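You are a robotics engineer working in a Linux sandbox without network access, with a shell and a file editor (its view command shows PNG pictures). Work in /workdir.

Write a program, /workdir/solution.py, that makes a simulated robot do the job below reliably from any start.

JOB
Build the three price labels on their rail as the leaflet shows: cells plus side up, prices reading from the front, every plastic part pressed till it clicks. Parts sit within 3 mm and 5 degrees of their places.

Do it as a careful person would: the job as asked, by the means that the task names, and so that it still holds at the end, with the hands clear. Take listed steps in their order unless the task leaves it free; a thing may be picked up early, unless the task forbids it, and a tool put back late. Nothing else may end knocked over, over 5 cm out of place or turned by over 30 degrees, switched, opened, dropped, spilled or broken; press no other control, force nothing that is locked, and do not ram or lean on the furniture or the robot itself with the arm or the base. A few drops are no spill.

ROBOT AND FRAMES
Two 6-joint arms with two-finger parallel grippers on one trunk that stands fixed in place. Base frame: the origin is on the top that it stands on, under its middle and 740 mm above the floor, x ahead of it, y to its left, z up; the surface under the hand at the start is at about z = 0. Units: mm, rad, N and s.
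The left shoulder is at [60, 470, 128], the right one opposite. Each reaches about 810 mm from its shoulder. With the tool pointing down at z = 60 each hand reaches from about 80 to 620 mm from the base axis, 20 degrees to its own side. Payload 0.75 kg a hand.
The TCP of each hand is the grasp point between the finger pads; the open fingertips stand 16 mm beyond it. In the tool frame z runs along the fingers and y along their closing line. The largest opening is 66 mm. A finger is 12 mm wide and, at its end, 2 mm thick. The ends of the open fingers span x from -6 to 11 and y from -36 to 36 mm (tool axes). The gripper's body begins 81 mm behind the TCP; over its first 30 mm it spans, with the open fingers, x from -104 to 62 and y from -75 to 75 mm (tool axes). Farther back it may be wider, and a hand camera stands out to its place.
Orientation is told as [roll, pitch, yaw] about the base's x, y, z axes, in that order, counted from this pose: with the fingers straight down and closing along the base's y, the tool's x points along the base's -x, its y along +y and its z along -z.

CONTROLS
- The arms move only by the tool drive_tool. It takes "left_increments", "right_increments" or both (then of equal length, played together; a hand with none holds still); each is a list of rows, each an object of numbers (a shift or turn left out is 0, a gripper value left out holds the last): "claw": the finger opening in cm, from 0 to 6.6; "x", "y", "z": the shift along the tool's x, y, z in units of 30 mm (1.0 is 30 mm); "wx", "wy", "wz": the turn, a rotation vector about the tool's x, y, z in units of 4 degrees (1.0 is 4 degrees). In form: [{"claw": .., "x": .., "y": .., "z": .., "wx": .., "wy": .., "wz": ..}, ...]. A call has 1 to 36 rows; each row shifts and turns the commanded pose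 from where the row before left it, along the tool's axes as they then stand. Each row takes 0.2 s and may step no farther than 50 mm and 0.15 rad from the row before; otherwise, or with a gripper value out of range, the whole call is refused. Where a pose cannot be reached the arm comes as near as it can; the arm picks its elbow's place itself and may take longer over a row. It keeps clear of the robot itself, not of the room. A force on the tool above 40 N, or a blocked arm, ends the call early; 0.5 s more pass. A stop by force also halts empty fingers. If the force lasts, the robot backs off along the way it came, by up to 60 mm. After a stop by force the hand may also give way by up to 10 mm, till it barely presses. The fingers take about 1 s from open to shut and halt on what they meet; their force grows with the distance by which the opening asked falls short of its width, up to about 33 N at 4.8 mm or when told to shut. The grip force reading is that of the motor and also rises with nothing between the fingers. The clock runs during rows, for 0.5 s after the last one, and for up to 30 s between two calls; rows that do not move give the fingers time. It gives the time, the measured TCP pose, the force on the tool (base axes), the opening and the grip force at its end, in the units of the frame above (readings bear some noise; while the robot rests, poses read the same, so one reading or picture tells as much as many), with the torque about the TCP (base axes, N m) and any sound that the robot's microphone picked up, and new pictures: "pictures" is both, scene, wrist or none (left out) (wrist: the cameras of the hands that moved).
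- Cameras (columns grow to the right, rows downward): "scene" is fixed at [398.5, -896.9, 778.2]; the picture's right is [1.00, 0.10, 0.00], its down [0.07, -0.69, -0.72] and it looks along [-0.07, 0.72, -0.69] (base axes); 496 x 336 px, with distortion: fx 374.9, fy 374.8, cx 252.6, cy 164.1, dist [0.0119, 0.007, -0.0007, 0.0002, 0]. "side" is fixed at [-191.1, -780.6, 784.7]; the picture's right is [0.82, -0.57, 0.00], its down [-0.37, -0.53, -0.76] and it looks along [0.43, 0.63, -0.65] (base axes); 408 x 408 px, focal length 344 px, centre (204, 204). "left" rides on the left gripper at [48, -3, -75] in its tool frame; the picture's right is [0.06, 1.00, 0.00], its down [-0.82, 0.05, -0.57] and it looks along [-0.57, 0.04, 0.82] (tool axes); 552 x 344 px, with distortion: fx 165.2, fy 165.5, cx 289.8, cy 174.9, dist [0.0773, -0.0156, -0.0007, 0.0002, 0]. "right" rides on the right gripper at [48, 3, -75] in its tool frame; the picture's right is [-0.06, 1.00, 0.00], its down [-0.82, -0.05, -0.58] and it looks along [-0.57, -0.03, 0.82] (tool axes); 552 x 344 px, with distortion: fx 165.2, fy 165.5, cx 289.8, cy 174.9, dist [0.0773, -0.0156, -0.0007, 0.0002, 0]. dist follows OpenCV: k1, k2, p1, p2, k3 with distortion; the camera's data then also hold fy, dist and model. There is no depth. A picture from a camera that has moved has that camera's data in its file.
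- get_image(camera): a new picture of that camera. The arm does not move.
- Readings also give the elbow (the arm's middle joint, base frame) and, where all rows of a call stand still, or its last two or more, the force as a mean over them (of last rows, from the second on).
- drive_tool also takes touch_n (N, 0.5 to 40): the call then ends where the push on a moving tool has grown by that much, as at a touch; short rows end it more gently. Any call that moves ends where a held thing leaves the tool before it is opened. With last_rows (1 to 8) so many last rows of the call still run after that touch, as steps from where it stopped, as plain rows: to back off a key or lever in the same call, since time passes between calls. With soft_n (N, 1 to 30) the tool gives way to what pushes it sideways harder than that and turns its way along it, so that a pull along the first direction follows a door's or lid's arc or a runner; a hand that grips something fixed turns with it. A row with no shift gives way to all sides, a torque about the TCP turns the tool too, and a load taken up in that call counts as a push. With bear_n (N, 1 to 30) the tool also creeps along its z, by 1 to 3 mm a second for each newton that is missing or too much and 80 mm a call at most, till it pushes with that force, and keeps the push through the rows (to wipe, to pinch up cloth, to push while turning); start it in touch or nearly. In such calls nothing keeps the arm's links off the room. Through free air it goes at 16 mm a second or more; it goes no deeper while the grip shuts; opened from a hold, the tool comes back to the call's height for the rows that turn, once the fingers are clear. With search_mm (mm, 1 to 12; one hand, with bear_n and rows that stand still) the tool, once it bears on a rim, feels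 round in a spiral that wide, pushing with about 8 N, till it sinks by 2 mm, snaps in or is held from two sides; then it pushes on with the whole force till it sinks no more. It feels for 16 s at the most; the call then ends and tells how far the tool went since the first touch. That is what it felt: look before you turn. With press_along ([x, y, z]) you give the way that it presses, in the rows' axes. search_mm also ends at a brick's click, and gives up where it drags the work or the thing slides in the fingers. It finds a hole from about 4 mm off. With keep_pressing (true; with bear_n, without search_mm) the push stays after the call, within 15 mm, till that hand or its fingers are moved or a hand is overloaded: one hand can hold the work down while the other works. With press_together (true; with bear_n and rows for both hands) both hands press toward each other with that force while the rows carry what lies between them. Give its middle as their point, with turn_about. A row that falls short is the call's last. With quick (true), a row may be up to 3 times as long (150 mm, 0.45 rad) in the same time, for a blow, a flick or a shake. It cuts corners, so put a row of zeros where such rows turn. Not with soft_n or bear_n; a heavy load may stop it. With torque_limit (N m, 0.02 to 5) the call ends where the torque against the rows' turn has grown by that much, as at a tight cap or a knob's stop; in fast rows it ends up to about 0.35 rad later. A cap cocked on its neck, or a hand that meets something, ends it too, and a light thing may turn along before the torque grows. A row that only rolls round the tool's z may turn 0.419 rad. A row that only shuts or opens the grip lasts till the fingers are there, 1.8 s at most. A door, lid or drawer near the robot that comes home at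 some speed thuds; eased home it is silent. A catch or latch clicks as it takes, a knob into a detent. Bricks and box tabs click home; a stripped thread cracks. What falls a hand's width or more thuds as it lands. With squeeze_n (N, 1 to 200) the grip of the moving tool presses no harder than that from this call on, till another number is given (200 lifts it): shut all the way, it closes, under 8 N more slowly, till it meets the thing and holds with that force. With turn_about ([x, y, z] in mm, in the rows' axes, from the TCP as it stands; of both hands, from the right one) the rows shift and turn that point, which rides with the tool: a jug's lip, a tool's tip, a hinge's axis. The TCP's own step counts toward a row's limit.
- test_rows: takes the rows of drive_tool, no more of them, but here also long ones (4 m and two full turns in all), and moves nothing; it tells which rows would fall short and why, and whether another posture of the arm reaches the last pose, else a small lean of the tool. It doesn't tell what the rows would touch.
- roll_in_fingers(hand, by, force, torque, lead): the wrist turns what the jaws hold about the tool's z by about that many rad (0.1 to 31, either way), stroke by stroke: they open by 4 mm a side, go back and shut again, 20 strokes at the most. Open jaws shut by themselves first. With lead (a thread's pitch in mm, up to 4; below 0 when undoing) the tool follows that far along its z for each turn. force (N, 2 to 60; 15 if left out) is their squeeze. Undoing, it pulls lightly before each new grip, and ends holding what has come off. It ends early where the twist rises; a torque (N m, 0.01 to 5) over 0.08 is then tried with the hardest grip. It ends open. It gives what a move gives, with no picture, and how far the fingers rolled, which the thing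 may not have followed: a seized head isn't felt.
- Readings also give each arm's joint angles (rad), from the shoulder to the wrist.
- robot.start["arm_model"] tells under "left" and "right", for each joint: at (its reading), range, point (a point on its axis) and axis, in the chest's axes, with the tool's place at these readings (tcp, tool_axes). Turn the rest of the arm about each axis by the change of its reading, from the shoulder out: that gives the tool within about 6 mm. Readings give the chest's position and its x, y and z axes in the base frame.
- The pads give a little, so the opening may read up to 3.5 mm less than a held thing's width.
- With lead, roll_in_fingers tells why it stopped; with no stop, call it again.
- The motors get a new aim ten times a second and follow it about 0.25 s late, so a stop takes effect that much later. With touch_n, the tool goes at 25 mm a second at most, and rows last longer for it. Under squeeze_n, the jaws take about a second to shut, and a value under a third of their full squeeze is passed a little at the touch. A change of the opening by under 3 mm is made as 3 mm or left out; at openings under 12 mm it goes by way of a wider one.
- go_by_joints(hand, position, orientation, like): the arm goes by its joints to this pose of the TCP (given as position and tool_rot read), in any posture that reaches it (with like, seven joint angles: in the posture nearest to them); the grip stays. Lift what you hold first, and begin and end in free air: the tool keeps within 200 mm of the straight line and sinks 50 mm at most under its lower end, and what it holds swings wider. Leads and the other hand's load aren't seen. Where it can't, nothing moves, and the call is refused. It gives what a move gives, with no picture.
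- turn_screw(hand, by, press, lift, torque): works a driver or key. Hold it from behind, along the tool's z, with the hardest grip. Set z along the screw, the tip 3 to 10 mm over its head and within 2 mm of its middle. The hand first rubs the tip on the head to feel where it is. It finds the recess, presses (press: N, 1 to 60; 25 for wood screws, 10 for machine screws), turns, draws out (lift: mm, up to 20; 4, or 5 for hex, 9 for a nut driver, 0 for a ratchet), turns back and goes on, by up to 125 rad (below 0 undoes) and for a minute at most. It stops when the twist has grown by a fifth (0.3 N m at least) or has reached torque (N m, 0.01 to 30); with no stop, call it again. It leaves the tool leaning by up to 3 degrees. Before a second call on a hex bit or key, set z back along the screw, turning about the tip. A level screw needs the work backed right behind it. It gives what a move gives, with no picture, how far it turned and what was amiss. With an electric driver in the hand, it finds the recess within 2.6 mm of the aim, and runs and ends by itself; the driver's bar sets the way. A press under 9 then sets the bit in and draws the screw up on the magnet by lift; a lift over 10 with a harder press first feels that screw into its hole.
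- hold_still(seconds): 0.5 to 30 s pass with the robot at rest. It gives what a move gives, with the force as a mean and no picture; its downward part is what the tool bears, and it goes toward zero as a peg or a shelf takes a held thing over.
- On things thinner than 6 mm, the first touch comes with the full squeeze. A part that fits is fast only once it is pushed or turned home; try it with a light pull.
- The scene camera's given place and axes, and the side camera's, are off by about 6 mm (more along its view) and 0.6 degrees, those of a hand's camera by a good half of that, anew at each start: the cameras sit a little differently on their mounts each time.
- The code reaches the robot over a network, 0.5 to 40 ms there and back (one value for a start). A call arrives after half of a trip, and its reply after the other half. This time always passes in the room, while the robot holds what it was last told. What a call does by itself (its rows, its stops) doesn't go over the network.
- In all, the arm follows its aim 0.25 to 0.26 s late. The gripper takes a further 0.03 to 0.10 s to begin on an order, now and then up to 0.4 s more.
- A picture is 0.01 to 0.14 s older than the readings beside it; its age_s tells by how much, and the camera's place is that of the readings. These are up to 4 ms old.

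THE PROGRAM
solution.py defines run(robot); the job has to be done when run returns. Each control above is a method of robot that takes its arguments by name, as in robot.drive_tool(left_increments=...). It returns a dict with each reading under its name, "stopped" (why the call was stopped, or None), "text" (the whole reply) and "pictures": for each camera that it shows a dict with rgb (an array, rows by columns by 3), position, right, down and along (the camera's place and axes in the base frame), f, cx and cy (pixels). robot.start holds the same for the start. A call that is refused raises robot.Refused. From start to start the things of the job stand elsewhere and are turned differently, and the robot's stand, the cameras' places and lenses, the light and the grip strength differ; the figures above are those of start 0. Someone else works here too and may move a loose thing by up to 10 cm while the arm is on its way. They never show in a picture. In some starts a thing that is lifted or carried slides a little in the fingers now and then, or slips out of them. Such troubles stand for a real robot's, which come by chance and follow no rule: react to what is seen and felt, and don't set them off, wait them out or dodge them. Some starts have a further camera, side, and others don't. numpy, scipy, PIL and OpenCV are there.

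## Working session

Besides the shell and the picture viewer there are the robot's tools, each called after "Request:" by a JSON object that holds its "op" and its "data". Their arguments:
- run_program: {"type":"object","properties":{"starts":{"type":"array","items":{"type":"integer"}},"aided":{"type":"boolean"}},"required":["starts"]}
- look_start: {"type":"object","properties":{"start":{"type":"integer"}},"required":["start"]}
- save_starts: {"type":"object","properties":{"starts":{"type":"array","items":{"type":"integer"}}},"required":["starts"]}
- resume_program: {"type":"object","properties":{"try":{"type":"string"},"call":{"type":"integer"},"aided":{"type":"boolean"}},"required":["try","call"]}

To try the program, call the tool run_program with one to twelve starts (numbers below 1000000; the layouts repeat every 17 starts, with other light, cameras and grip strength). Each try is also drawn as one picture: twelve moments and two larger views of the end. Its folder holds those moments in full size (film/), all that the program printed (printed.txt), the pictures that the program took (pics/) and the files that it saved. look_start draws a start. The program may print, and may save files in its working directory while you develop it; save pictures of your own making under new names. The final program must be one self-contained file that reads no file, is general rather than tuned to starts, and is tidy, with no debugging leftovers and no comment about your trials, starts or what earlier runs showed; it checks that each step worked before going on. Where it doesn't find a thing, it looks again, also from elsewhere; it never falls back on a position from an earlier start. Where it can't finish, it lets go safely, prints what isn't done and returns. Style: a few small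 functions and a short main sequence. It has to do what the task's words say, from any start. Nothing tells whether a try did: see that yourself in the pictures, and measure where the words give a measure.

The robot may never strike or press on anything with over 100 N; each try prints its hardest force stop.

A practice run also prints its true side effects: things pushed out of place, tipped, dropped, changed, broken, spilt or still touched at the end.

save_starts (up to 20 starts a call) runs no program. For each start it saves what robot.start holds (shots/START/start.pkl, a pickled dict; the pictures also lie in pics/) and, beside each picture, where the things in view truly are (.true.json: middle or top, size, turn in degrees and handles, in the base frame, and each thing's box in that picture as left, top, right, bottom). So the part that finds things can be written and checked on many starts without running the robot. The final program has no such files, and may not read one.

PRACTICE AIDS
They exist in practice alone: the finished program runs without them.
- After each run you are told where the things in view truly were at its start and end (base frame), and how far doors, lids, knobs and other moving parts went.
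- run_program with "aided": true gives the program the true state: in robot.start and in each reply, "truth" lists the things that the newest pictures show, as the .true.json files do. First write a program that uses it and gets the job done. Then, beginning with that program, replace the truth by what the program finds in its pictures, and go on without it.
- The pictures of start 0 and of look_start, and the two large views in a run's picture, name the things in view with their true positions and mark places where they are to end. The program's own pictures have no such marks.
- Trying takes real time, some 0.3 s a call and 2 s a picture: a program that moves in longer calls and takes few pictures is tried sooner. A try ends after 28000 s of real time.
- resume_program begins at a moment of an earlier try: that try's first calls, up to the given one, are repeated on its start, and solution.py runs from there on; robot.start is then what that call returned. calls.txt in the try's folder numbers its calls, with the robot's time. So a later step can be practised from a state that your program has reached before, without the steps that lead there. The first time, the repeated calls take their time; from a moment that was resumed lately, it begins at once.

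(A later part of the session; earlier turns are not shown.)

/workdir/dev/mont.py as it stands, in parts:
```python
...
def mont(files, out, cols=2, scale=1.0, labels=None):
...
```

```bash
cd /workdir/dev; cat base.py arm2.py cam.py fit.py
```

```text
import numpy as np, cv2, pickle, os, time
from scipy.spatial.transform import Rotation as Rot
R0=np.diag([-1.,1.,-1.])
def rot(rpy): return Rot.from_euler('xyz',rpy).as_matrix()@R0
def rpy(R): return Rot.from_matrix(R@R0).as_euler('xyz')
class Arm:
    def __init__(s,robot,side):
        s.robot=robot; s.side=side; s.r=robot.start
        s.p=s.pos(); s.R=s.ori()
    def pos(s): return np.array(s.r[s.side+'_position'])
    def ori(s): return rot(s.r[s.side+'_tool_rot'])
    def rows(s,p,R,step=30,astep=0.12,claw=None,still=1):
        p=np.array(p,float)
        rv=Rot.from_matrix(s.R.T@R).as_rotvec()
        n=int(max(1,np.ceil(np.linalg.norm(p-s.p)/step),np.ceil(np.linalg.norm(rv)/astep)))
        rows=[];Rc=s.R
        for i in range(n):
            d=Rc.T@(p-s.p)/n/30; w=np.degrees(rv/n)/4
            row=dict(x=d[0],y=d[1],z=d[2],wx=w[0],wy=w[1],wz=w[2])
            if claw is not None: row['claw']=claw/10
            rows.append({k:float(v) for k,v in row.items()}); Rc=Rc@Rot.from_rotvec(rv/n).as_matrix()
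        return rows+[dict(x=0.)]*still
    def go(s,p,R=None,step=30,astep=0.12,claw=None,still=1,**kw):
        R=s.R if R is None else R
        rows=s.rows(p,R,step,astep,claw,still)
        for i in range(0,len(rows),36):
            s.r=s.robot.drive_tool(**{s.side+'_increments':rows[i:i+36]},**kw)
        s.p=np.array(p,float); s.R=R
        print(s.side,'cmd',s.p.round(1),rpy(R).round(3),'got',s.pos(),s.r[s.side+'_tool_rot'],'F',s.r[s.side+'_force'],'w',s.r[s.side+'_grip_width'],s.r['stopped'])
        return s.r

class Kin:
    def __init__(s,m):
        k=[0,1,3,4,5,6]
        s.at=np.array(m['at'])[k]; s.rng=np.array(m['range'])[k]
        s.pt=np.array(m['point'])[k]+[0,0,128]; s.ax=np.array(m['axis'])[k]; s.ax/=np.linalg.norm(s.ax,axis=1)[:,None]
        s.tcp=np.array(m['tcp'])+[0,0,128]; s.R=Rot.from_matrix(np.array(m['tool_axes']).T).as_matrix()
    def fk(s,q):
        R=np.eye(3); t=np.zeros(3); A=[];P=[]
        for i in range(6):
            A.append(R@s.ax[i]); P.append(R@s.pt[i]+t)
            Ri=cv2.Rodrigues(s.ax[i]*(q[i]-s.at[i]))[0]
            t=t+R@(s.pt[i]-Ri@s.pt[i]); R=R@Ri
        p=R@s.tcp+t; A=np.array(A);P=np.array(P)
        return p,R@s.R,np.vstack([np.cross(A,p-P).T,A.T])
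    def ik(s,p,R,q):
        q=np.array(q,float)
        for i in range(60):
            pp,RR,J=s.fk(q)
            e=np.r_[p-pp,200*Rot.from_matrix(R@RR.T).as_rotvec()]; J=J.copy(); J[3:]*=200
            if np.abs(e).max()<1e-3: break
            d=np.linalg.solve(J.T@J+np.eye(6)*10,J.T@e); d*=min(1,0.3/np.abs(d).max())
            q=np.clip(q+d,s.rng[:,0],s.rng[:,1])
        return q,np.abs(e).max()
import numpy as np, cv2, pickle
from base import *
from cam import *
np.set_printoptions(precision=3,suppress=True,linewidth=200)
class Arm2:
    def __init__(s,robot,side,log=None):
        s.robot=robot; s.side=side; s.r=robot.start; s.K=Kin(robot.start['arm_model'][side]); s.cmd=s.pose(); s.log=log if log is not None else []
    def pose(s): return T_of(rot(s.r[s.side+'_tool_rot']),s.r[s.side+'_position'])
    def qr(s): return np.delete(s.r[s.side+'_joint angles'],2)
    def ik(s,T,q=None): return s.K.ik(T[:3,3],T[:3,:3],s.qr() if q is None else q)
    def q(s): return s.ik(s.pose())[0]
    def fk(s,q): p,R,_=s.K.fk(q); return T_of(R,p)
    def sync(s,T):
        s.r=s.robot.go_by_joints(hand=s.side,position=T[:3,3].tolist(),orientation=rpy(T[:3,:3]).tolist()); s.cmd=T
    def drive(s,poses,claw=None,still=0,**kw):
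        rows=[]
        for T in poses:
            D=np.linalg.inv(s.cmd)@T; w=np.degrees(Rot.from_matrix(D[:3,:3]).as_rotvec())/4; d=D[:3,3]/30
            rows.append({k:float(v) for k,v in zip(('x','y','z','wx','wy','wz'),np.r_[d,w])}); s.cmd=T
        rows+=[{'x':0.} for _ in range(still)]
        if claw is not None: rows[0]['claw']=claw/10
        for i in range(0,len(rows),36):
            k=dict(kw)
            if i+36<len(rows): k.pop('pictures',None)
            s.r=s.robot.drive_tool(**{s.side+'_increments':rows[i:i+36]},**k)
            if s.r['stopped']: print('STOP',s.r['stopped']); s.cmd=s.pose(); break
        s.log.append((s.side,s.cmd,s.r))
        return s.r
    def line(s,T,step=30,astep=0.12):
        rv=Rot.from_matrix(s.cmd[:3,:3].T@T[:3,:3]).as_rotvec(); d=T[:3,3]-s.cmd[:3,3]
        n=int(max(1,np.ceil(np.linalg.norm(d)/step),np.ceil(np.linalg.norm(rv)/astep)))
        return [T_of(s.cmd[:3,:3]@cv2.Rodrigues(rv*k/n)[0],s.cmd[:3,3]+d*k/n) for k in range(1,n+1)]
    def go(s,T,step=30,**kw): return s.drive(s.line(T,step),**kw)
    def goq(s,q,**kw):
        q0=s.ik(s.cmd)[0]; n=1
        while True:
            P=[s.fk(q0+(q-q0)*k/n) for k in range(n+1)]
            if all(np.linalg.norm(a[:3,3]-b[:3,3])<35 and Rot.from_matrix(a[:3,:3].T@b[:3,:3]).magnitude()<0.13 for a,b in zip(P,P[1:])): break
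            n+=1
        return s.drive(P[1:],**kw)
def PT(p,o): return T_of(rot(o),p)
import numpy as np, cv2
from scipy.spatial.transform import Rotation as Rot
def T_of(R,p):
    T=np.eye(4); T[:3,:3]=R; T[:3,3]=p; return T
def cam_T(pic):
    return T_of(Rot.from_matrix(np.array([pic['right'],pic['down'],pic['along']]).T).as_matrix(),pic['position'])
def proj(pic,P):
    z=np.maximum(P[...,2],1e-3); x=P[...,0]/z; y=P[...,1]/z
    k1,k2,p1,p2,k3=pic.get('dist',[0]*5); r2=np.minimum(x*x+y*y,4.5); g=1+r2*(k1+r2*(k2+r2*k3))
    xd=x*g+2*p1*x*y+p2*(r2+2*x*x); yd=y*g+p1*(r2+2*y*y)+2*p2*x*y
    return np.stack([pic['f']*xd+pic['cx'],pic.get('fy',pic['f'])*yd+pic['cy']],-1)
def tf(T,P): return P@T[:3,:3].T+T[:3,3]
def rectify(pic,T,z,x0,x1,y0,y1,s):
    ys=np.arange(y1,y0,-1/s); xs=np.arange(x1,x0,-1/s)
    Y,X=np.meshgrid(ys,xs); P=np.stack([X,Y,np.full_like(X,z)],-1)
    uv=proj(pic,tf(np.linalg.inv(T),P)).astype(np.float32)
    im=cv2.remap(np.ascontiguousarray(pic['rgb'][...,::-1]),uv[...,0],uv[...,1],cv2.INTER_CUBIC)
    return im
def grid(im,x0,x1,y0,y1,s,st=10):
    for x in np.arange(np.ceil(x0/st)*st,x1,st):
        v=int((x1-x)*s); cv2.line(im,(0,v),(8,v),(0,255,255),1); cv2.putText(im,str(int(x)),(10,v+4),0,0.35,(0,255,255))
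    for y in np.arange(np.ceil(y0/st)*st,y1,st):
        v=int((y1-y)*s); cv2.line(im,(v,0),(v,8),(0,255,255),1); cv2.putText(im,str(int(y)),(v-12,20),0,0.3,(0,255,255))
    return im
import numpy as np, cv2, pickle
from cam import *
from scipy.optimize import least_squares
from scipy.sparse import lil_matrix
GAM=[1.0]
def se3(v): return T_of(cv2.Rodrigues(np.asarray(v[3:],float))[0],v[:3])
def box(cx,cy,sx,sy,z0,z1): return np.array([[cx-sx/2,cy-sy/2,z0],[cx+sx/2,cy+sy/2,z1]],float)
def box_edges(b,n,top=True,vert=True,bottom=True):
    """samples: points, tangents; n = counts along x,y,z"""
    P=[];Tn=[]
    for ax in range(3):
        if ax==2 and not vert: continue
        o=[a for a in range(3) if a!=ax]
        for i in (0,1):
            for j in (0,1):
                if ax<2 and ((j==0 and not bottom) or (j==1 and not top)): continue
                t=(np.arange(n[ax])+1)/(n[ax]+1)
                p=np.zeros((n[ax],3)); p[:,ax]=b[0,ax]+t*(b[1,ax]-b[0,ax]); p[:,o[0]]=b[i,o[0]]; p[:,o[1]]=b[j,o[1]]
                P.append(p); Tn.append(np.tile(np.eye(3)[ax],(n[ax],1)))
    return np.vstack(P),np.vstack(Tn)
def rect_edges(cx,cy,sx,sy,z,n): return box_edges(box(cx,cy,sx,sy,z,z),(*n,0),vert=False,bottom=False)
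def circ(cx,cy,r,z,n,a0=0,a1=2*np.pi):
    a=a0+(np.arange(n)+.5)/n*(a1-a0)
    return np.c_[cx+r*np.cos(a),cy+r*np.sin(a),np.full(n,z)],np.c_[-np.sin(a),np.cos(a),np.zeros(n)]
def cat(l): return np.vstack([a for a,b in l]),np.vstack([b for a,b in l])
def hidden(P,eye,boxes,eps=0.05):
    d=eye-P; d[np.abs(d)<1e-9]=1e-9; h=np.zeros(len(P),bool)
    for b in boxes:
        t0=(b[0]+eps-P)/d; t1=(b[1]-eps-P)/d
        lo=np.minimum(t0,t1).max(1); hi=np.maximum(t0,t1).min(1)
        h|=(lo<hi)&(hi>0)&(lo<1)
    return h
def search(img,uv,nrm,reach,thr=4):
    s=np.arange(-reach-1,reach+1.01,0.5); tg=np.c_[-nrm[:,1],nrm[:,0]]
    prof=0
    for k in (-1,0,1):
        q=(uv[:,None]+s[None,:,None]*nrm[:,None]+k*tg[:,None]).astype(np.float32)
        prof=prof+cv2.remap(img,q[...,0],q[...,1],cv2.INTER_CUBIC,borderMode=cv2.BORDER_REPLICATE)/3
    g=np.linalg.norm(prof[:,2:]-prof[:,:-2],axis=2); s=s[1:-1]
    pk=(g[:,1:-1]>=g[:,:-2])&(g[:,1:-1]>g[:,2:])&(g[:,1:-1]>thr)
    sc=np.where(pk,np.sqrt(g[:,1:-1])*np.exp(-0.5*(s[1:-1]/(reach*0.7))**2),0)
    i=sc.argmax(1)+1; r=np.arange(len(uv)); b0=g[r,i]
    lin=np.maximum(prof,0)**GAM[0]; g=np.linalg.norm(lin[:,2:]-lin[:,:-2],axis=2)
    i=np.clip(i+np.stack([g[r,i-1],g[r,i],g[r,i+1]]).argmax(0)-1,1,g.shape[1]-2); a,b,c=g[r,i-1],g[r,i],g[r,i+1]
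    return s[i]+np.clip(0.25*(a-c)/np.minimum(a-2*b+c,-1e-6),-.5,.5), np.where(sc.max(1)>0,b0,0)
def match(pic,Tco,P,Tn,boxes,reach,mask=None):
    """Tco: object in camera"""
    eye=np.linalg.inv(Tco)[:3,3]; Pc=tf(Tco,P); uv=proj(pic,Pc); t=proj(pic,tf(Tco,P+0.1*Tn))-uv
    L=np.linalg.norm(t,axis=1); t/=L[:,None]+1e-12; nrm=np.c_[-t[:,1],t[:,0]]
    H,W=pic['rgb'].shape[:2]
    ok=(Pc[:,2]>10)&(uv[:,0]>3)&(uv[:,0]<W-4)&(uv[:,1]>3)&(uv[:,1]<H-4)&~hidden(P,eye,boxes)&(L>0.02)&((Pc[:,0]**2+Pc[:,1]**2)<4.2*Pc[:,2]**2)
    if mask is not None: ok[ok]=~mask[uv[ok,1].round().astype(int),uv[ok,0].round().astype(int)]
    idx=np.nonzero(ok)[0]
    if len(idx)==0: return idx,uv[idx],nrm[idx],np.zeros(0)
    off,g=search(pic['rgb'].astype(np.float32),uv[idx],nrm[idx],reach); k=g>0
    return idx[k],(uv[idx]+off[:,None]*nrm[idx])[k],nrm[idx][k],g[k]
def fit_pose(pic,Tco,P,Tn,boxes,reaches,mask=None):
    for reach in reaches:
        idx,q,n,g=match(pic,Tco,P,Tn,boxes,reach,mask)
        if len(idx)<10: return Tco,0,9
        c=P[idx].mean(0); C=T_of(np.eye(3),c); Ci=T_of(np.eye(3),-c)
        f=lambda v: np.r_[((proj(pic,tf(Tco@C@se3(v)@Ci,P[idx]))-q)*n).sum(1)*np.minimum(g/20,1)**.5,v[:3]/10,v[3:]/0.1]
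        r=least_squares(f,np.zeros(6),loss='cauchy',f_scale=max(0.3,reach/5),x_scale=[1,1,1,.01,.01,.01]); Tco=Tco@C@se3(r.x)@Ci
    e=np.abs(r.fun[:-6]); return Tco,(e<0.7).sum(),np.median(e)
def draw(pic,items,scale=2,flip=True):
    im=cv2.resize(np.ascontiguousarray(pic['rgb'][...,::-1]),None,fx=scale,fy=scale,interpolation=cv2.INTER_CUBIC)
    for Tco,P,boxes,col in items:
        Pc=tf(Tco,P); ok=(Pc[:,2]>10)&~hidden(P,np.linalg.inv(Tco)[:3,3],boxes)
        for u in (proj(pic,Pc[ok])+.5)*scale-.5:
            if abs(u).max()<5000: cv2.circle(im,(int(u[0]*16),int(u[1]*16)),10,col,-1,cv2.LINE_AA,4)
    return im[::-1,::-1].copy() if flip else im
def joint(model,D,free,obs,Ts,reaches,verbose=True):
    """obs: key->(pic,mask). Gauss-Newton over dims and poses"""
    keys=list(Ts); nd=len(free)
    for reach in reaches:
        P,Tn,B=model(D); M={k:match(obs[k][0],Ts[k],P,Tn,B,reach,obs[k][1]) for k in keys}
        for it in range(4):
            P=model(D)[0]; dP=[(model({**D,f:D[f]+1e-3})[0]-P)/1e-3 for f in free]
            N=nd+6*len(keys); A=np.eye(N)*1e-3; A[:nd,:nd]+=np.eye(nd)*0.3; b=np.zeros(N); es=[]
            for j,k in enumerate(keys):
                idx,q,n,g=M[k]; pic=obs[k][0]; T=Ts[k]
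                f=lambda X:((proj(pic,tf(T,X))-q)*n).sum(1)
                X=P[idx]; e=f(X); G=np.stack([(f(X+1e-3*a)-e)/1e-3 for a in np.eye(3)],1)
                J=np.c_[np.stack([(G*d[idx]).sum(1) for d in dP],1),G,np.cross(X,G)]
                w=np.minimum(g/20,1)/(1+(e/max(0.3,reach/5))**2); ii=np.r_[:nd,nd+6*j:nd+6*j+6]
                A[np.ix_(ii,ii)]+=J.T@(J*w[:,None]); b[ii]-=J.T@(w*e); es.append(np.abs(e))
            x=np.linalg.solve(A,b)
            for i,f in enumerate(free): D[f]+=x[i]
            for j,k in enumerate(keys): Ts[k]=Ts[k]@se3(x[nd+6*j:nd+6*j+6])
        if verbose: print(reach,np.median(np.concatenate(es)).round(3),{k:round(float(v),1) for k,v in D.items()},flush=True)
    return {k:(np.median(e),(e<.7).mean()) for k,e in zip(keys,es)}
```

```bash
cd /workdir/dev; cat railfit.py partfit.py seg.py a8.py plot.py mont.py
```

```text
import sys; sys.path.insert(0,'/workdir/dev')
from fit import *
from mont import mont
st,L=pickle.load(open('runs/004_start0/log.pkl','rb'))
pics=[r['pictures'][s] for s,r in L]
masks={}
for side in ('left','right'):
    mx=np.percentile([r['pictures'][s]['rgb'].max(2) for s,r in L if s==side],95,axis=0)
    masks[side]=cv2.dilate((mx<105).astype(np.uint8),np.ones((7,7),np.uint8))>0
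D=dict(px=-7.,pw=78.,pl=384.,ph=3.,bl=360.,bw=30.,bh=20.,sx=-35.,sw=11.,sl=80.,dw=24.,dl=8.,dh=24.,qy=168.,qw=20.,ql=12.,qh=29.,pitch=100.,dp=100.)
def model(D):
    d=type('d',(),D)
    plate=box(d.px,0,d.pw,d.pl,0,d.ph); bar=box(0,0,d.bw,d.bl,d.ph,d.bh)
    divs=[box(0,k*d.dp,d.dw,d.dl,d.bh,d.dh) for k in (-1.5,-.5,.5,1.5)]; posts=[box(0,k*d.qy,d.qw,d.ql,d.bh,d.qh) for k in (-1,1)]
    E=[box_edges(plate,(14,70,0),vert=False),box_edges(bar,(6,70,3),bottom=False)]+[rect_edges(d.sx,k*d.pitch,d.sw,d.sl,d.ph,(4,20)) for k in (-1,0,1)]
    E+=[box_edges(b,(8,2,0),vert=False) for b in divs]+[box_edges(b,(7,4,2)) for b in posts]
    return *cat(E),[plate,bar]+divs+posts
if __name__=='__main__':
    Tw=se3([329,-103,-2,0,0,0.008])
    use=[0,1,2,3,5,6,7,8,9,10,11,12,17,18,19,21,22,25,30,32,33,34,35]
    P,Tn,B=model(D); Ts={}
    for i in use:
        T=np.linalg.inv(cam_T(pics[i]))@Tw; best=None
        for k in range(12):
            rg=np.random.default_rng(k)
            T0=se3(np.r_[rg.normal(0,4,3),rg.normal(0,0.03,3)]*(k>0))@T
            r=fit_pose(pics[i],T0,P,Tn,B,(12,8,5,3,2),masks[L[i][0]])
            if best is None or r[1]>best[1]: best=r
        Ts[i]=best[0]; print(i,best[1:],flush=True)
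    pickle.dump(Ts,open('dev/Ts.pkl','wb'))
    mont([draw(pics[i],[(Ts[i],P,B,(0,0,255))],1) for i in use],'v/a.png',4,0.9,labels=[str(i) for i in use])
from railfit import *
def back(D):
    d=type('d',(),D)
    plate=box(0,0,d.w,d.l,d.z0,d.z1); feet=[box(k*(d.w+d.ch)/4,0,(d.w-d.ch)/2,d.l,0,d.z0) for k in (-1,1)]
    ribs=[box(0,k*d.ry,d.rw,d.rl,d.z1,d.z2) for k in (-1,1)]
    E=[box_edges(plate,(12,24,2))]+[box_edges(b,(3,20,2),top=False) for b in feet]+[box_edges(b,(12,2,1)) for b in ribs]
    for k in (-1,1):
        E+=[circ(0,k*d.cy,d.gr,d.z1,16)]+[circ(0,k*d.cy,r,d.wz,8,a-.7,a+.7) for r in (d.ri,d.ro) for a in (np.pi/2,-np.pi/2)]
    return *cat(E),[plate]+feet+ribs
def disp(D):
    d=type('d',(),D); b=box(0,0,d.w,d.l,0,d.h)
    E=[box_edges(b,(12,24,2)),rect_edges(d.lx,0,d.lw,d.ll,d.h,(10,20)),(np.c_[np.full(12,d.red),np.linspace(-30,30,12),np.full(12,d.h)],np.tile([0,1.,0],(12,1)))]
    return *cat(E),[b]
def cap(D):
    d=type('d',(),D); b=box(0,0,d.w,d.l,0,d.h)
    return *box_edges(b,(10,8,6)),[b]
def run(mod,D,free,views,name):
    GAM[0]=1.5
    P,Tn,B=mod(D); Ts={};obs={}
    for i,(x,y,yaw) in views:
        Tw=se3([x,y,-4,0,0,np.radians(yaw)]); T=np.linalg.inv(cam_T(pics[i]))@Tw; best=None
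        for k in range(25):
            rg=np.random.default_rng(k)
            r=fit_pose(pics[i],T@se3(np.r_[rg.normal(0,3,3),rg.normal(0,0.02,3)]),P,Tn,B,(8,5,3,2),masks[L[i][0]])
            W=cam_T(pics[i])@r[0]
            if W[2,2]>0.995 and (best is None or r[1]>best[1]): best=r
        Ts[i,x]=best[0]; obs[i,x]=(pics[i],masks[L[i][0]])
    joint(mod,D,free,obs,Ts,(4,4,3,3,2,2,1.5),False); joint(mod,D,free,obs,Ts,(1.5,))
    P,Tn,B=mod(D); o=[]
    for (i,x),T in Ts.items():
        W=cam_T(pics[i])@T; print(i,W[:3,3].round(1),np.degrees(Rot.from_matrix(W[:3,:3]).as_euler('xyz')).round(1))
        im=draw(pics[i],[(T,P,B,(0,255,0))],3,False); u=(proj(pics[i],tf(T,P)).mean(0)*3).astype(int)
        o.append(cv2.getRectSubPix(im,(470,400),tuple(map(float,u)))[::-1,::-1].copy())
    return o
if __name__=='__main__':
    o=run(back,dict(w=50.,l=90.,z0=8.,z1=14.,ch=31.,ry=39.5,rw=44.,rl=6.,z2=18.5,cy=17.,gr=6.,ri=13.,ro=15.5,wz=17.),'w z0 z1 ch ry rw rl z2 cy gr ri ro wz'.split(),[(i,(259,148,22)) for i in range(26,33)]+[(31,(129,102,-217)),(30,(129,102,-217))],'back')
    o+=run(disp,dict(w=50.,l=90.,h=11.,lx=0.,lw=36.,ll=70.,red=9.),'w h lx lw ll red'.split(),[(0,(293,-373,269)),(17,(293,-373,269)),(21,(293,-373,269)),(22,(293,-373,269)),(18,(293,-373,269)),(8,(462,-181,-54)),(5,(462,-181,-54))],'disp')
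    o+=run(cap,dict(w=30.,l=22.,h=17.),['l','h'],[(i,(438,-302,95)) for i in (7,19,24,25)],'cap')
    mont(o,'v/a.png',4,1,labels=['']*30)
from fit import *
GRID=np.c_[np.mgrid[0:560:14,-560:560:14].reshape(2,-1).T,np.zeros(40*80)]
def classes(pic,T):
    rgb=cv2.GaussianBlur(pic['rgb'].astype(np.float32),(0,0),0.6)+8
    px=rgb[::4,::4].reshape(-1,3); px=px[(px[:,1]>80)&(px[:,0]<0.93*px[:,1])&(px[:,0]>0.7*px[:,1])&(px[:,2]<1.05*px[:,1])]
    N=np.log(rgb/(np.median(px/px[:,1:2],axis=0)*np.median(px[:,1])))
    u,v,l=N[...,0]-N[...,1],N[...,2]-N[...,1],N.max(2); lit=l>-0.7
    return dict(blue=lit&(v>0.33)&(u<0.1-0.2*v),pink=lit&(u>0.4)&(v>0.22*u),orange=lit&(u>0.33)&(v<-0.3),black=l<-0.6)
def plane(pic,T,uv,z):
    K=np.array([[pic['f'],0,pic['cx']],[0,pic.get('fy',pic['f']),pic['cy']],[0,0,1]])
    n=cv2.undistortPointsIter(np.asarray(uv,float).reshape(-1,1,2),K,np.array(pic.get('dist',np.zeros(5)),float),None,None,(3,30,1e-4)).reshape(-1,2)
    d=np.c_[n,np.ones(len(n))]@T[:3,:3].T
    return T[:3,3]+d*((z-T[2,3])/np.minimum(d[:,2],-1e-3))[:,None]
def strips(pic,T):
    C=classes(pic,T); S={}
    for c in ('blue','pink','orange'):
        S[c]=[]
        for k in cv2.findContours(C[c].astype(np.uint8),cv2.RETR_EXTERNAL,cv2.CHAIN_APPROX_NONE)[0]:
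            if len(k)<20: continue
            (x,y),wh,a=cv2.minAreaRect(plane(pic,T,k,4)[:,:2].astype(np.float32))
            if 62<max(wh)<100 and 5<min(wh)<18: S[c].append(np.array([x,y]))
    for b in S['blue']:
        for o in S['orange']:
            for p in S['pink']:
                if 160<np.linalg.norm(b-o)<240 and np.linalg.norm((b+o)/2-p)<10:
                    d=(b-o)/np.linalg.norm(b-o); yaw=np.arctan2(-d[0],d[1])
                    return se3([*p,0,0,0,yaw])@se3([36.3,0,0,0,0,0])
import sys; sys.path.insert(0,'/workdir/dev')
from arm2 import *
from seg import *
out=pickle.load(open('dev/cal.pkl','rb'))
def log6(T): return np.r_[T[:3,3],Rot.from_matrix(T[:3,:3]).as_rotvec()]
for key,(K,O,W) in out.items():
    O=[o for o in O if o['e']<0.25 and o['n']>130]
    M=np.linalg.inv(O[0]['T'])@O[0]['C']
    for o in O:
        f=lambda v:((proj(o['pic'],tf(se3(v)@o['Tco'],o['X']))-o['uv'])*o['nrm']).sum(1)
        J=np.stack([(f(a*1e-4)-f(a*0))/1e-4 for a in np.eye(6)],1); S=np.linalg.inv(J.T@J)*0.6**2+np.diag([.3,.3,.3,.002,.002,.002])**2
        o['Wt']=np.linalg.inv(np.linalg.cholesky(S))
        p,R,Jk=K.fk(o['q']); o['g']=Jk[2]/500*[0,1,1,0,0,0]; o['g'][3:5]=Jk[2,3:5]/200
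        o['s']=np.tanh((o['qc']-o['q']+np.array([0,.018,.008,0,0,0]))/0.003)
    for name in ('off','off+g','off+g+b','off+g+gain','off+base','all'):
        al=name=='all'
        def err(x,o):
            dq=x[:6]+x[15:21]*o['g']*('+g' in name or al)+x[21:27]*o['s']*('+b' in name and 'base' not in name or al)+x[27:33]*(o['q']-O[0]['q'])*('gain' in name or al)
            p,R,_=K.fk(o['q']+dq); Cc=se3(x[33:39]*('base' in name or al))@T_of(R,p)@M@se3(x[6:12])
            return log6(np.linalg.inv(Cc)@se3([x[12],x[13],0,0,0,x[14]])@np.linalg.inv(o['Tco']))
        sig=np.r_[[.04]*6,4,4,4,.01,.01,.01,1e4,1e4,10,[.03]*6,[.01]*6,[.03]*6,5,5,5,.02,.02,.02]
        x0=np.zeros(39); x0[12:15]=W[0,3],W[1,3],W[1,0]
        r=least_squares(lambda x:np.r_[np.concatenate([o['Wt']@err(x,o) for o in O]),(x-x0)/sig],x0,x_scale=sig.clip(0,5),loss='soft_l1')
        e=np.array([log6(M@se3(err(r.x,o))@np.linalg.inv(M)) for o in O])
        print(key,name,len(O),'cost %.0f'%r.cost,'med',np.median(abs(e[:,:3]),0).round(2),np.degrees(np.median(abs(e[:,3:]),0)).round(2))
        if name in('off','off+g+b','all'): x=r.x; print('    off',np.degrees(x[:6]).round(1),'mount',x[6:9].round(1),np.degrees(x[9:12]).round(1),'rail',x[12:14].round(1),'g',(1e3*x[15:21]).round(0),'b',(1e3*x[21:27]).round(0),'gain',(1e3*x[27:33]).round(0))
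import cv2, numpy as np
COL=[(200,0,0),(0,0,220),(0,150,0),(0,140,220),(160,0,160),(120,120,0)]
def plot(series,title='',w=420,h=260,line=True):
    im=np.full((h,w,3),255,np.uint8)
    X=np.concatenate([np.asarray(s[0],float) for s in series]);Y=np.concatenate([np.asarray(s[1],float) for s in series])
    x0,x1,y0,y1=X.min(),X.max()+1e-9,Y.min(),Y.max()+1e-9
    f=lambda x,y:(int(45+(x-x0)/(x1-x0)*(w-55)),int(h-22-(y-y0)/(y1-y0)*(h-42)))
    for t in np.linspace(0,1,5):
        x=x0+t*(x1-x0);y=y0+t*(y1-y0)
        cv2.line(im,f(x,y0),f(x,y1),(225,)*3);cv2.line(im,f(x0,y),f(x1,y),(225,)*3)
        cv2.putText(im,'%.3g'%x,(f(x,y0)[0]-15,h-6),0,0.35,(0,0,0));cv2.putText(im,'%.3g'%y,(0,f(x0,y)[1]+3),0,0.35,(0,0,0))
    for k,(x,y) in enumerate(series):
        p=[f(a,b) for a,b in zip(x,y)]
        for a in p: cv2.circle(im,a,2,COL[k%6],-1)
        if line:
            for a,b in zip(p,p[1:]): cv2.line(im,a,b,COL[k%6],1,cv2.LINE_AA)
    cv2.putText(im,title,(50,13),0,0.45,(0,0,0)); return im
def sheet(ims,out,cols=3):
    while len(ims)%cols: ims.append(np.full_like(ims[0],255))
    cv2.imwrite(out,np.vstack([np.hstack(ims[i:i+cols]) for i in range(0,len(ims),cols)]))
import sys, cv2, numpy as np
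def mont(files, out, cols=2, scale=1.0, labels=None):
    ims=[cv2.imread(f) if isinstance(f,str) else f for f in files]
    ims=[cv2.resize(i,None,fx=scale,fy=scale,interpolation=cv2.INTER_CUBIC) if scale!=1 else i for i in ims]
    h=max(i.shape[0] for i in ims); w=max(i.shape[1] for i in ims)
    rows=(len(ims)+cols-1)//cols
    M=np.zeros((rows*h,cols*w,3),np.uint8)
    for k,i in enumerate(ims):
        r,c=divmod(k,cols); M[r*h:r*h+i.shape[0],c*w:c*w+i.shape[1]]=i
        lab = labels[k] if labels else (files[k][-28:] if isinstance(files[k],str) else '')
        cv2.putText(M,lab,(c*w+3,r*h+12),0,0.4,(0,255,255),1)
    cv2.imwrite(out,M)
if __name__=='__main__':
    mont(sys.argv[4:],sys.argv[1],int(sys.argv[2]),float(sys.argv[3]))
```

View /workdir/start0/pics/000_scene.png

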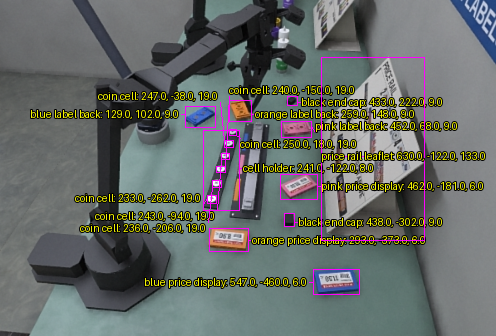

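```bash
cd /workdir; cat dev/a7.py; python -c "
import json
t=json.load(open('shots/0/pics/000_scene.true.json'))
print(t.keys())
for x in t['things']: print(x)
"; ls v; cat > dev/f1.py <<'E'
import sys; sys.path.insert(0,'/workdir/dev')
import pickle,cv2,numpy as np
from mont import mont
ims=[]
for s in (1,4):
    st,L=pickle.load(open(f'runs/007_start{s}/log.pkl','rb'))
    for side in ('left','right'):
        P=[r for sd,c,r in L if sd==side and r['pictures']][:7]
        for k in (0,2,3,5):
            r=P[k]; print(s,side,r[side+'_grip_width'])
            ims.append(r['pictures'][side]['rgb'][...,::-1].copy())
mont(ims,'v/a.png',4,0.9,labels=['']*16)
E
python dev/f1.py
```

```text
import sys; sys.path.insert(0,'/workdir/dev')
from arm2 import *
from seg import *
import railfit as rf
GAM[0]=1.7
D=dict(px=-5.,pw=79.5,pl=389.3,ph=4.4,bl=359.9,bw=29.5,bh=21.2,sx=-36.3,sw=11.,sl=80.,dw=22.4,dl=7.9,dh=24.9,qy=169.1,qw=18.7,ql=10.9,qh=28.8,pitch=100.,dp=100.)
P,Tn,B=rf.model(D)
out={}
for run in ('007_start1','007_start4'):
  st,LOG=pickle.load(open(f'runs/{run}/log.pkl','rb'))
  for side in ('left','right'):
    K=Kin(st['arm_model'][side]); E=[(c,r) for s,c,r in LOG if s==side and r['pictures']][7:]
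    mx=np.percentile([r['pictures'][side]['rgb'].max(2) for c,r in E],90,axis=0); mask=cv2.dilate((mx<90).astype(np.uint8),np.ones((7,7),np.uint8))>0
    pic=E[0][1]['pictures'][side]; W=strips(pic,cam_T(pic)); O=[]; Ws=[]
    for rep in range(2):
      O=[]
      for c,r in E:
        pic=r['pictures'][side]; C=cam_T(pic); best=None
        T=T_of(rot(r[side+'_tool_rot']),r[side+'_position']); q0=np.delete(r[side+'_joint angles'],2)
        for k in range(5):
            rg=np.random.default_rng(k)
            f=fit_pose(pic,se3(np.r_[rg.normal(0,4,3),rg.normal(0,0.02,3)]*(k>0))@np.linalg.inv(C)@W,P,Tn,B,(12,8,5,3,2),mask)
            if best is None or f[1]>best[1]: best=f
        idx,q,n,g=match(pic,best[0],P,Tn,B,2,mask)
        O.append(dict(T=T,C=C,q=K.ik(T[:3,3],T[:3,:3],q0)[0],qc=K.ik(c[:3,3],c[:3,:3],q0)[0],Tco=best[0],n=best[1],e=best[2],X=P[idx],uv=q,nrm=n,pic={k:v for k,v in pic.items() if k!='rgb'},F=np.r_[r[side+'_force'],r[side+'_torque']]))
      Ws=np.array([o['C']@o['Tco'] for o in O]); W=T_of(Rot.from_matrix(Ws[:,:3,:3]).mean().as_matrix(),np.median(Ws[:,:3,3],axis=0))
    print(run,side,W[:3,3],np.degrees(Rot.from_matrix(W[:3,:3]).as_rotvec()),[(int(o['n']),round(float(o['e']),2)) for o in O],flush=True)
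    out[run,side]=(K,O,W)
pickle.dump(out,open('dev/cal.pkl','wb'))
dict_keys(['time_s', 'things'])
{'name': 'coin cell', 'centre': [250.0, 18.0, 19.0], 'size': [24.0, 24.0, 5.0], 'yaw': -94.0, 'tilt': 0, 'foot_top_z': [16.0, 21.0], 'box': [229, 129, 236, 135]}
{'name': 'coin cell', 'centre': [247.0, -38.0, 19.0], 'size': [24.0, 24.0, 5.0], 'yaw': -69.0, 'tilt': 0, 'foot_top_z': [16.0, 21.0], 'box': [224, 140, 233, 147]}
{'name': 'coin cell', 'centre': [243.0, -94.0, 19.0], 'size': [24.0, 24.0, 5.0], 'yaw': -69.0, 'tilt': 0, 'foot_top_z': [16.0, 21.0], 'box': [221, 153, 229, 159]}
{'name': 'coin cell', 'centre': [240.0, -150.0, 19.0], 'size': [24.0, 24.0, 5.0], 'yaw': -44.0, 'tilt': 0, 'foot_top_z': [16.0, 21.0], 'box': [216, 166, 225, 172]}
{'name': 'coin cell', 'centre': [236.0, -206.0, 19.0], 'size': [24.0, 24.0, 5.0], 'yaw': -44.0, 'tilt': 0, 'foot_top_z': [16.0, 21.0], 'box': [212, 180, 221, 187]}
{'name': 'coin cell', 'centre': [233.0, -262.0, 19.0], 'size': [24.0, 24.0, 5.0], 'yaw': -19.0, 'tilt': 0, 'foot_top_z': [16.0, 21.0], 'box': [207, 195, 216, 203]}
{'name': 'blue label back', 'centre': [129.0, 102.0, 9.0], 'size': [90.0, 50.0, 18.0], 'yaw': -127.0, 'tilt': 0, 'foot_top_z': [0.0, 19.0], 'box': [185, 106, 215, 127]}
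{'name': 'blue price display', 'centre': [547.0, -460.0, 6.0], 'size': [90.0, 50.0, 11.0], 'yaw': -169.0, 'tilt': 0, 'foot_top_z': [0.0, 11.0], 'box': [313, 269, 359, 294]}
{'name': 'pink label back', 'centre': [452.0, 68.0, 9.0], 'size': [90.0, 50.0, 18.0], 'yaw': 15.0, 'tilt': 0, 'foot_top_z': [0.0, 19.0], 'box': [281, 121, 311, 137]}
{'name': 'pink price display', 'centre': [462.0, -181.0, 6.0], 'size': [90.0, 50.0, 11.0], 'yaw': -144.0, 'tilt': 0, 'foot_top_z': [0.0, 11.0], 'box': [280, 174, 317, 199]}
{'name': 'orange label back', 'centre': [259.0, 148.0, 9.0], 'size': [90.0, 50.0, 18.0], 'yaw': 112.0, 'tilt': 0, 'foot_top_z': [0.0, 19.0], 'box': [229, 100, 251, 121]}
{'name': 'orange price display', 'centre': [293.0, -373.0, 6.0], 'size': [90.0, 50.0, 11.0], 'yaw': 179.0, 'tilt': 0, 'foot_top_z': [0.0, 11.0], 'box': [209, 228, 248, 251]}
{'name': 'black end cap', 'centre': [433.0, 222.0, 9.0], 'size': [22.0, 30.0, 17.0], 'yaw': 145.0, 'tilt': 0, 'foot_top_z': [0.0, 17.0], 'box': [287, 96, 297, 105]}
{'name': 'black end cap', 'centre': [438.0, -302.0, 9.0], 'size': [22.0, 30.0, 17.0], 'yaw': -175.0, 'tilt': 0, 'foot_top_z': [0.0, 17.0], 'box': [284, 213, 294, 226]}
{'name': 'cell holder', 'centre': [241.0, -122.0, 8.0], 'size': [320.0, 40.0, 16.0], 'yaw': -94.0, 'tilt': 0, 'foot_top_z': [0.0, 16.0], 'box': [203, 130, 239, 210]}
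{'name': 'price rail leaflet', 'centre': [630.0, -122.0, 133.0], 'size': [420.0, 193.0, 265.0], 'yaw': -90.0, 'tilt': 0, 'foot_top_z': [0.0, 265.0], 'box': [321, 57, 424, 240]}
a.png
b.png
1 left 65.9
1 left 36.0
1 left 23.9
1 left 0.0
1 right 65.9
1 right 36.0
1 right 23.9
1 right 0.0
4 left 65.9
4 left 35.9
4 left 24.0
4 left 0.0
4 right 65.9
4 right 35.9
4 right 24.0
4 right 0.0
```

View /workdir/v/a.png

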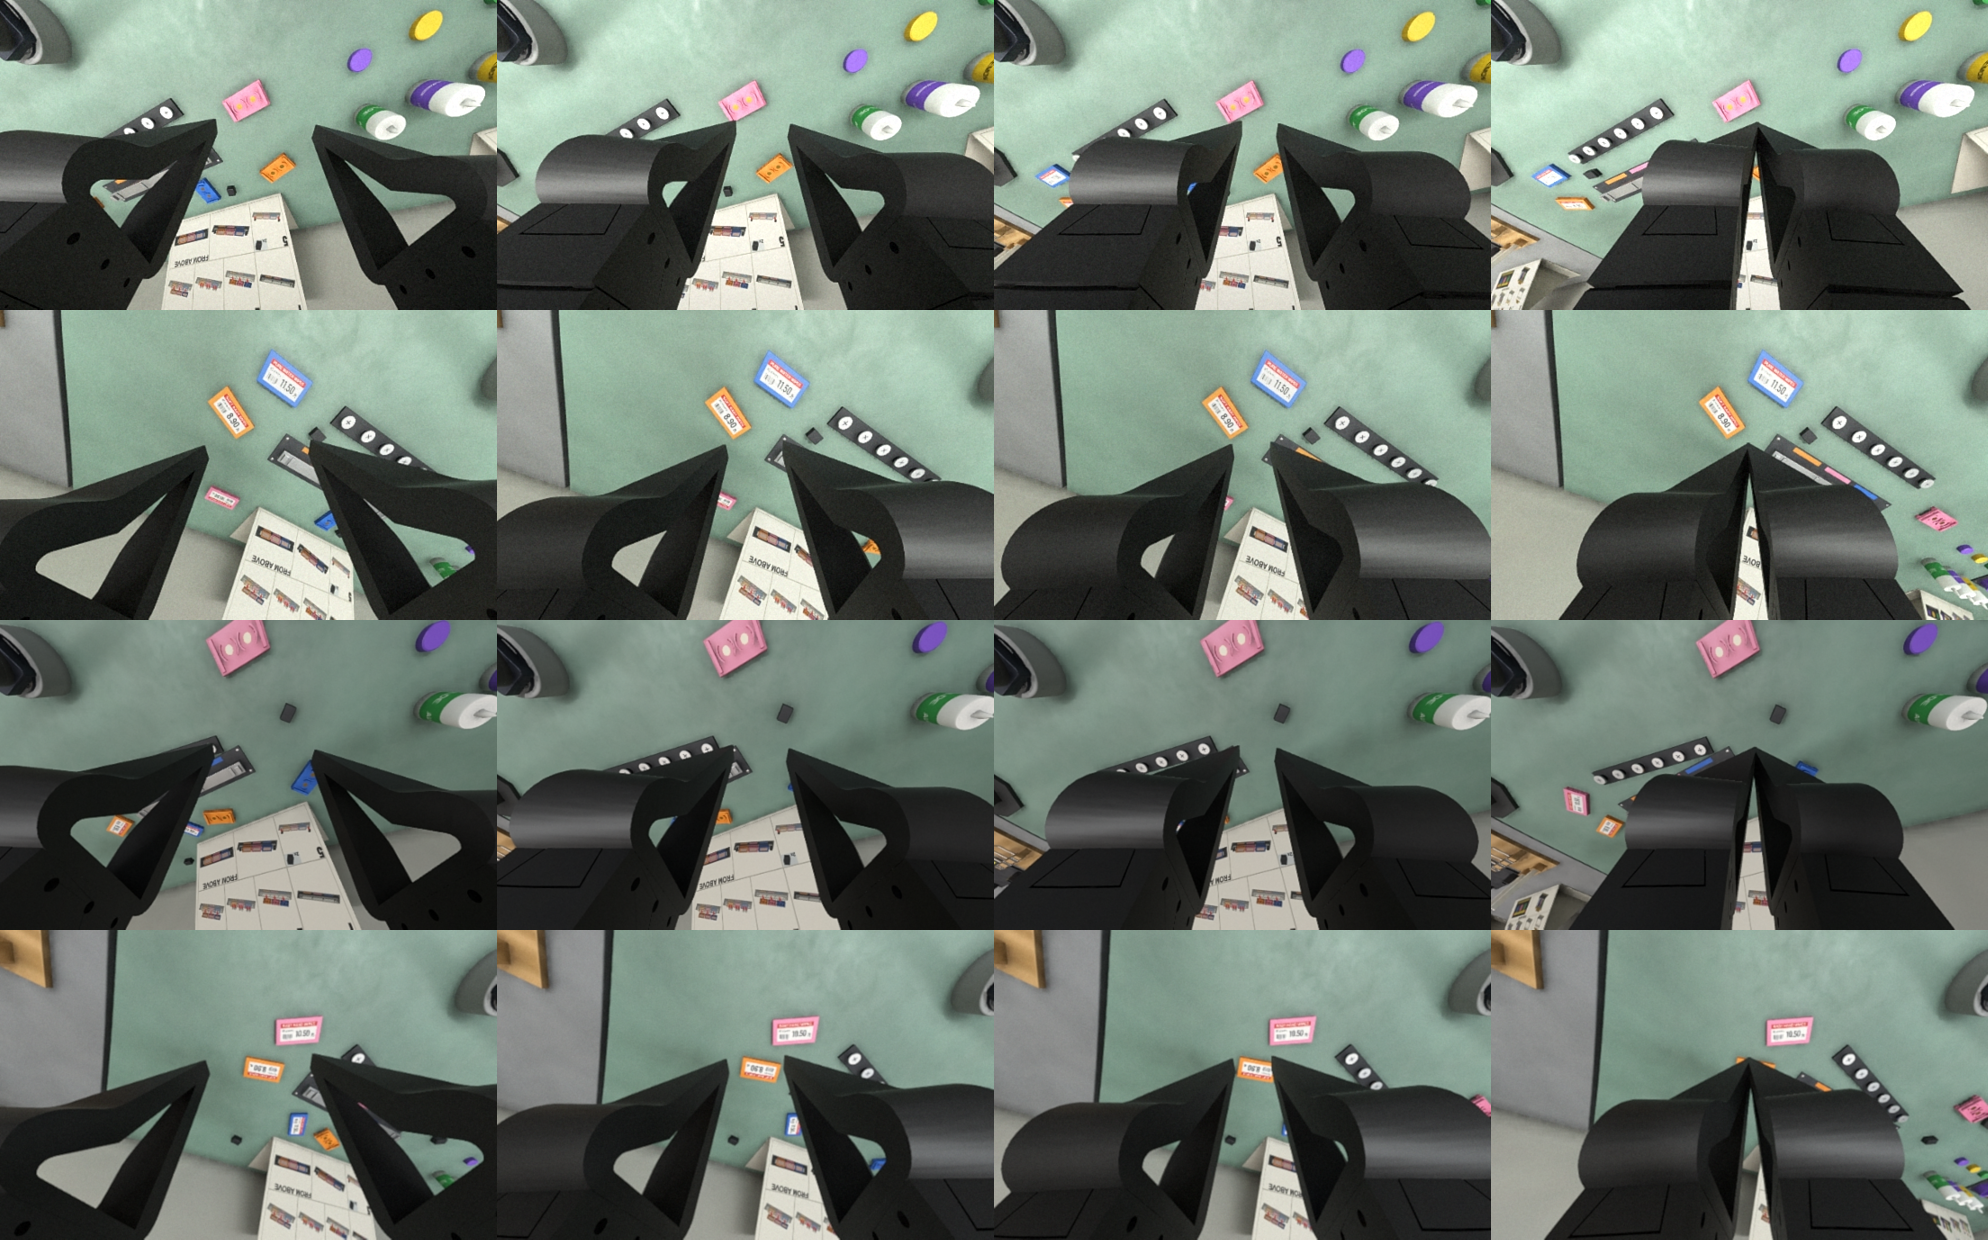

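```bash
cd /workdir; cat > dev/f2.py <<'E'
import sys; sys.path.insert(0,'/workdir/dev')
import pickle,cv2,numpy as np
from mont import mont
ims=[]
for s in (1,4):
    st,L=pickle.load(open(f'runs/007_start{s}/log.pkl','rb'))
    for side in ('left','right'):
        P=[r for sd,c,r in L if sd==side and r['pictures']]
        im=np.percentile([r['pictures'][side]['rgb'] for r in P[7:]],75,axis=0)
        im=(255*(im/255)**0.6).astype(np.uint8)[...,::-1]
        ims.append(cv2.resize(im[120:210,200:400],None,fx=5,fy=5,interpolation=cv2.INTER_CUBIC))
mont(ims,'v/a.png',2,1,labels=['']*16)
print({k:v for k,v in P[8].items() if k!='pictures'})
print({k:v for k,v in P[8]['pictures']['right'].items() if k!='rgb'})
print(st.keys()); print(st['arm_model']['left'])
E
python dev/f2.py
```

```text
{'stopped': None, 'text': "time_s: 154.2\nleft_position: [249.0, 329.8, 255.6]\nleft_tool_rot: [0.0, 0.021, -0.597]\nleft_force: [1.1, -1.4, 0.8]\nleft_torque: [0.04, -0.03, 0.02]\nleft_grip_width: 65.9\nleft_gripper_force: 0.1\nleft_joint angles: [0.637, -0.393, 0.0, 1.873, 0.002, 1.682, 0.04]\nleft_elbow: [12.0, 505.0, 427.9]\nright_position: [353.3, -118.2, 137.7]\nright_tool_rot: [-0.04, -0.504, 2.339]\nright_force: [4.7, 3.8, -0.2]\nright_torque: [-0.12, 0.04, -0.03]\nright_grip_width: 65.9\nright_gripper_force: 0.0\nright_joint angles: [0.663, 0.354, 0.0, 1.473, 0.517, 1.358, -1.789]\nright_elbow: [186.0, -372.0, 389.0]\nright joints allow a turn about the tool's z of: [4.712, -1.222]\nchest position: [-0.0, 0.2, 128.0]\nchest axes: [[1.0, 0.0, 0.0], [0.0, 1.0, 0.0], [0.0, 0.0, 1.0]]", 'time_s': 154.2, 'left_position': [249.0, 329.8, 255.6], 'left_tool_rot': [0.0, 0.021, -0.597], 'left_force': [1.1, -1.4, 0.8], 'left_torque': [0.04, -0.03, 0.02], 'left_grip_width': 65.9, 'left_gripper_force':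 0.1, 'left_joint angles': [0.637, -0.393, 0.0, 1.873, 0.002, 1.682, 0.04], 'left_elbow': [12.0, 505.0, 427.9], 'right_position': [353.3, -118.2, 137.7], 'right_tool_rot': [-0.04, -0.504, 2.339], 'right_force': [4.7, 3.8, -0.2], 'right_torque': [-0.12, 0.04, -0.03], 'right_grip_width': 65.9, 'right_gripper_force': 0.0, 'right_joint angles': [0.663, 0.354, 0.0, 1.473, 0.517, 1.358, -1.789], 'right_elbow': [186.0, -372.0, 389.0], "right joints allow a turn about the tool's z of": [4.712, -1.222], 'chest position': [-0.0, 0.2, 128.0], 'chest axes': [[1.0, 0.0, 0.0], [0.0, 1.0, 0.0], [0.0, 0.0, 1.0]]}
{'position': array([ 403.7, -178.1,  179.9]), 'right': array([-0.7679, -0.6406, -0.0064]), 'down': array([-0.2845,  0.3321,  0.8993]), 'along': array([-0.574 ,  0.6923, -0.4372]), 'f': 165.2, 'cx': 289.8, 'cy': 174.9, 'fy': 165.5, 'dist': array([ 0.0773, -0.0156, -0.0007,  0.0002,  0.    ]), 'model': 'radial', 'age_s': 0.042}
dict_keys(['stopped', 'text', 'time_s', 'left_position', 'left_tool_rot', 'left_force', 'left_torque', 'left_grip_width', 'left_gripper_force', 'left_joint angles', 'left_elbow', 'right_position', 'right_tool_rot', 'right_force', 'right_torque', 'right_grip_width', 'right_gripper_force', 'right_joint angles', 'right_elbow', 'chest position', 'chest axes', 'pictures', 'arm_model'])
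{'at': [0.65851, -0.08343, 0.0, 1.60239, 0.00192, 1.64131, 0.65467], 'range': [[-3.05433, 3.05433], [-1.81514, 1.22173], [0.0, 0.0], [0.03491, 3.10669], [-3.05433, 3.05433], [-1.8326, 2.19911], [-3.05433, 3.05433]], 'point': [[60.0, 470.0, -48.0], [60.0, 470.0, 0.0], [60.0, 470.0, 0.0], [87.2, 449.0, 304.0], [245.1, 326.8, 314.3], [324.1, 265.6, 319.5], [322.4, 266.7, 214.8]], 'axis': [[0.0, 0.0, -1.0], [0.612, 0.7909, 0.0], [0.0, 0.0, 0.0], [0.612, 0.7909, 0.0], [-0.7898, 0.6112, -0.0518], [0.6121, 0.7908, -0.0019], [0.016, -0.01, 0.9998]], 'slides': [False, False, False, False, False, False, False], 'tcp': [321.0, 267.6, 119.8], 'tool_axes': [[-0.9999, 0.0031, 0.0152], [0.0032, 0.9999, 0.01], [-0.0152, 0.01, -0.9998]]}
```

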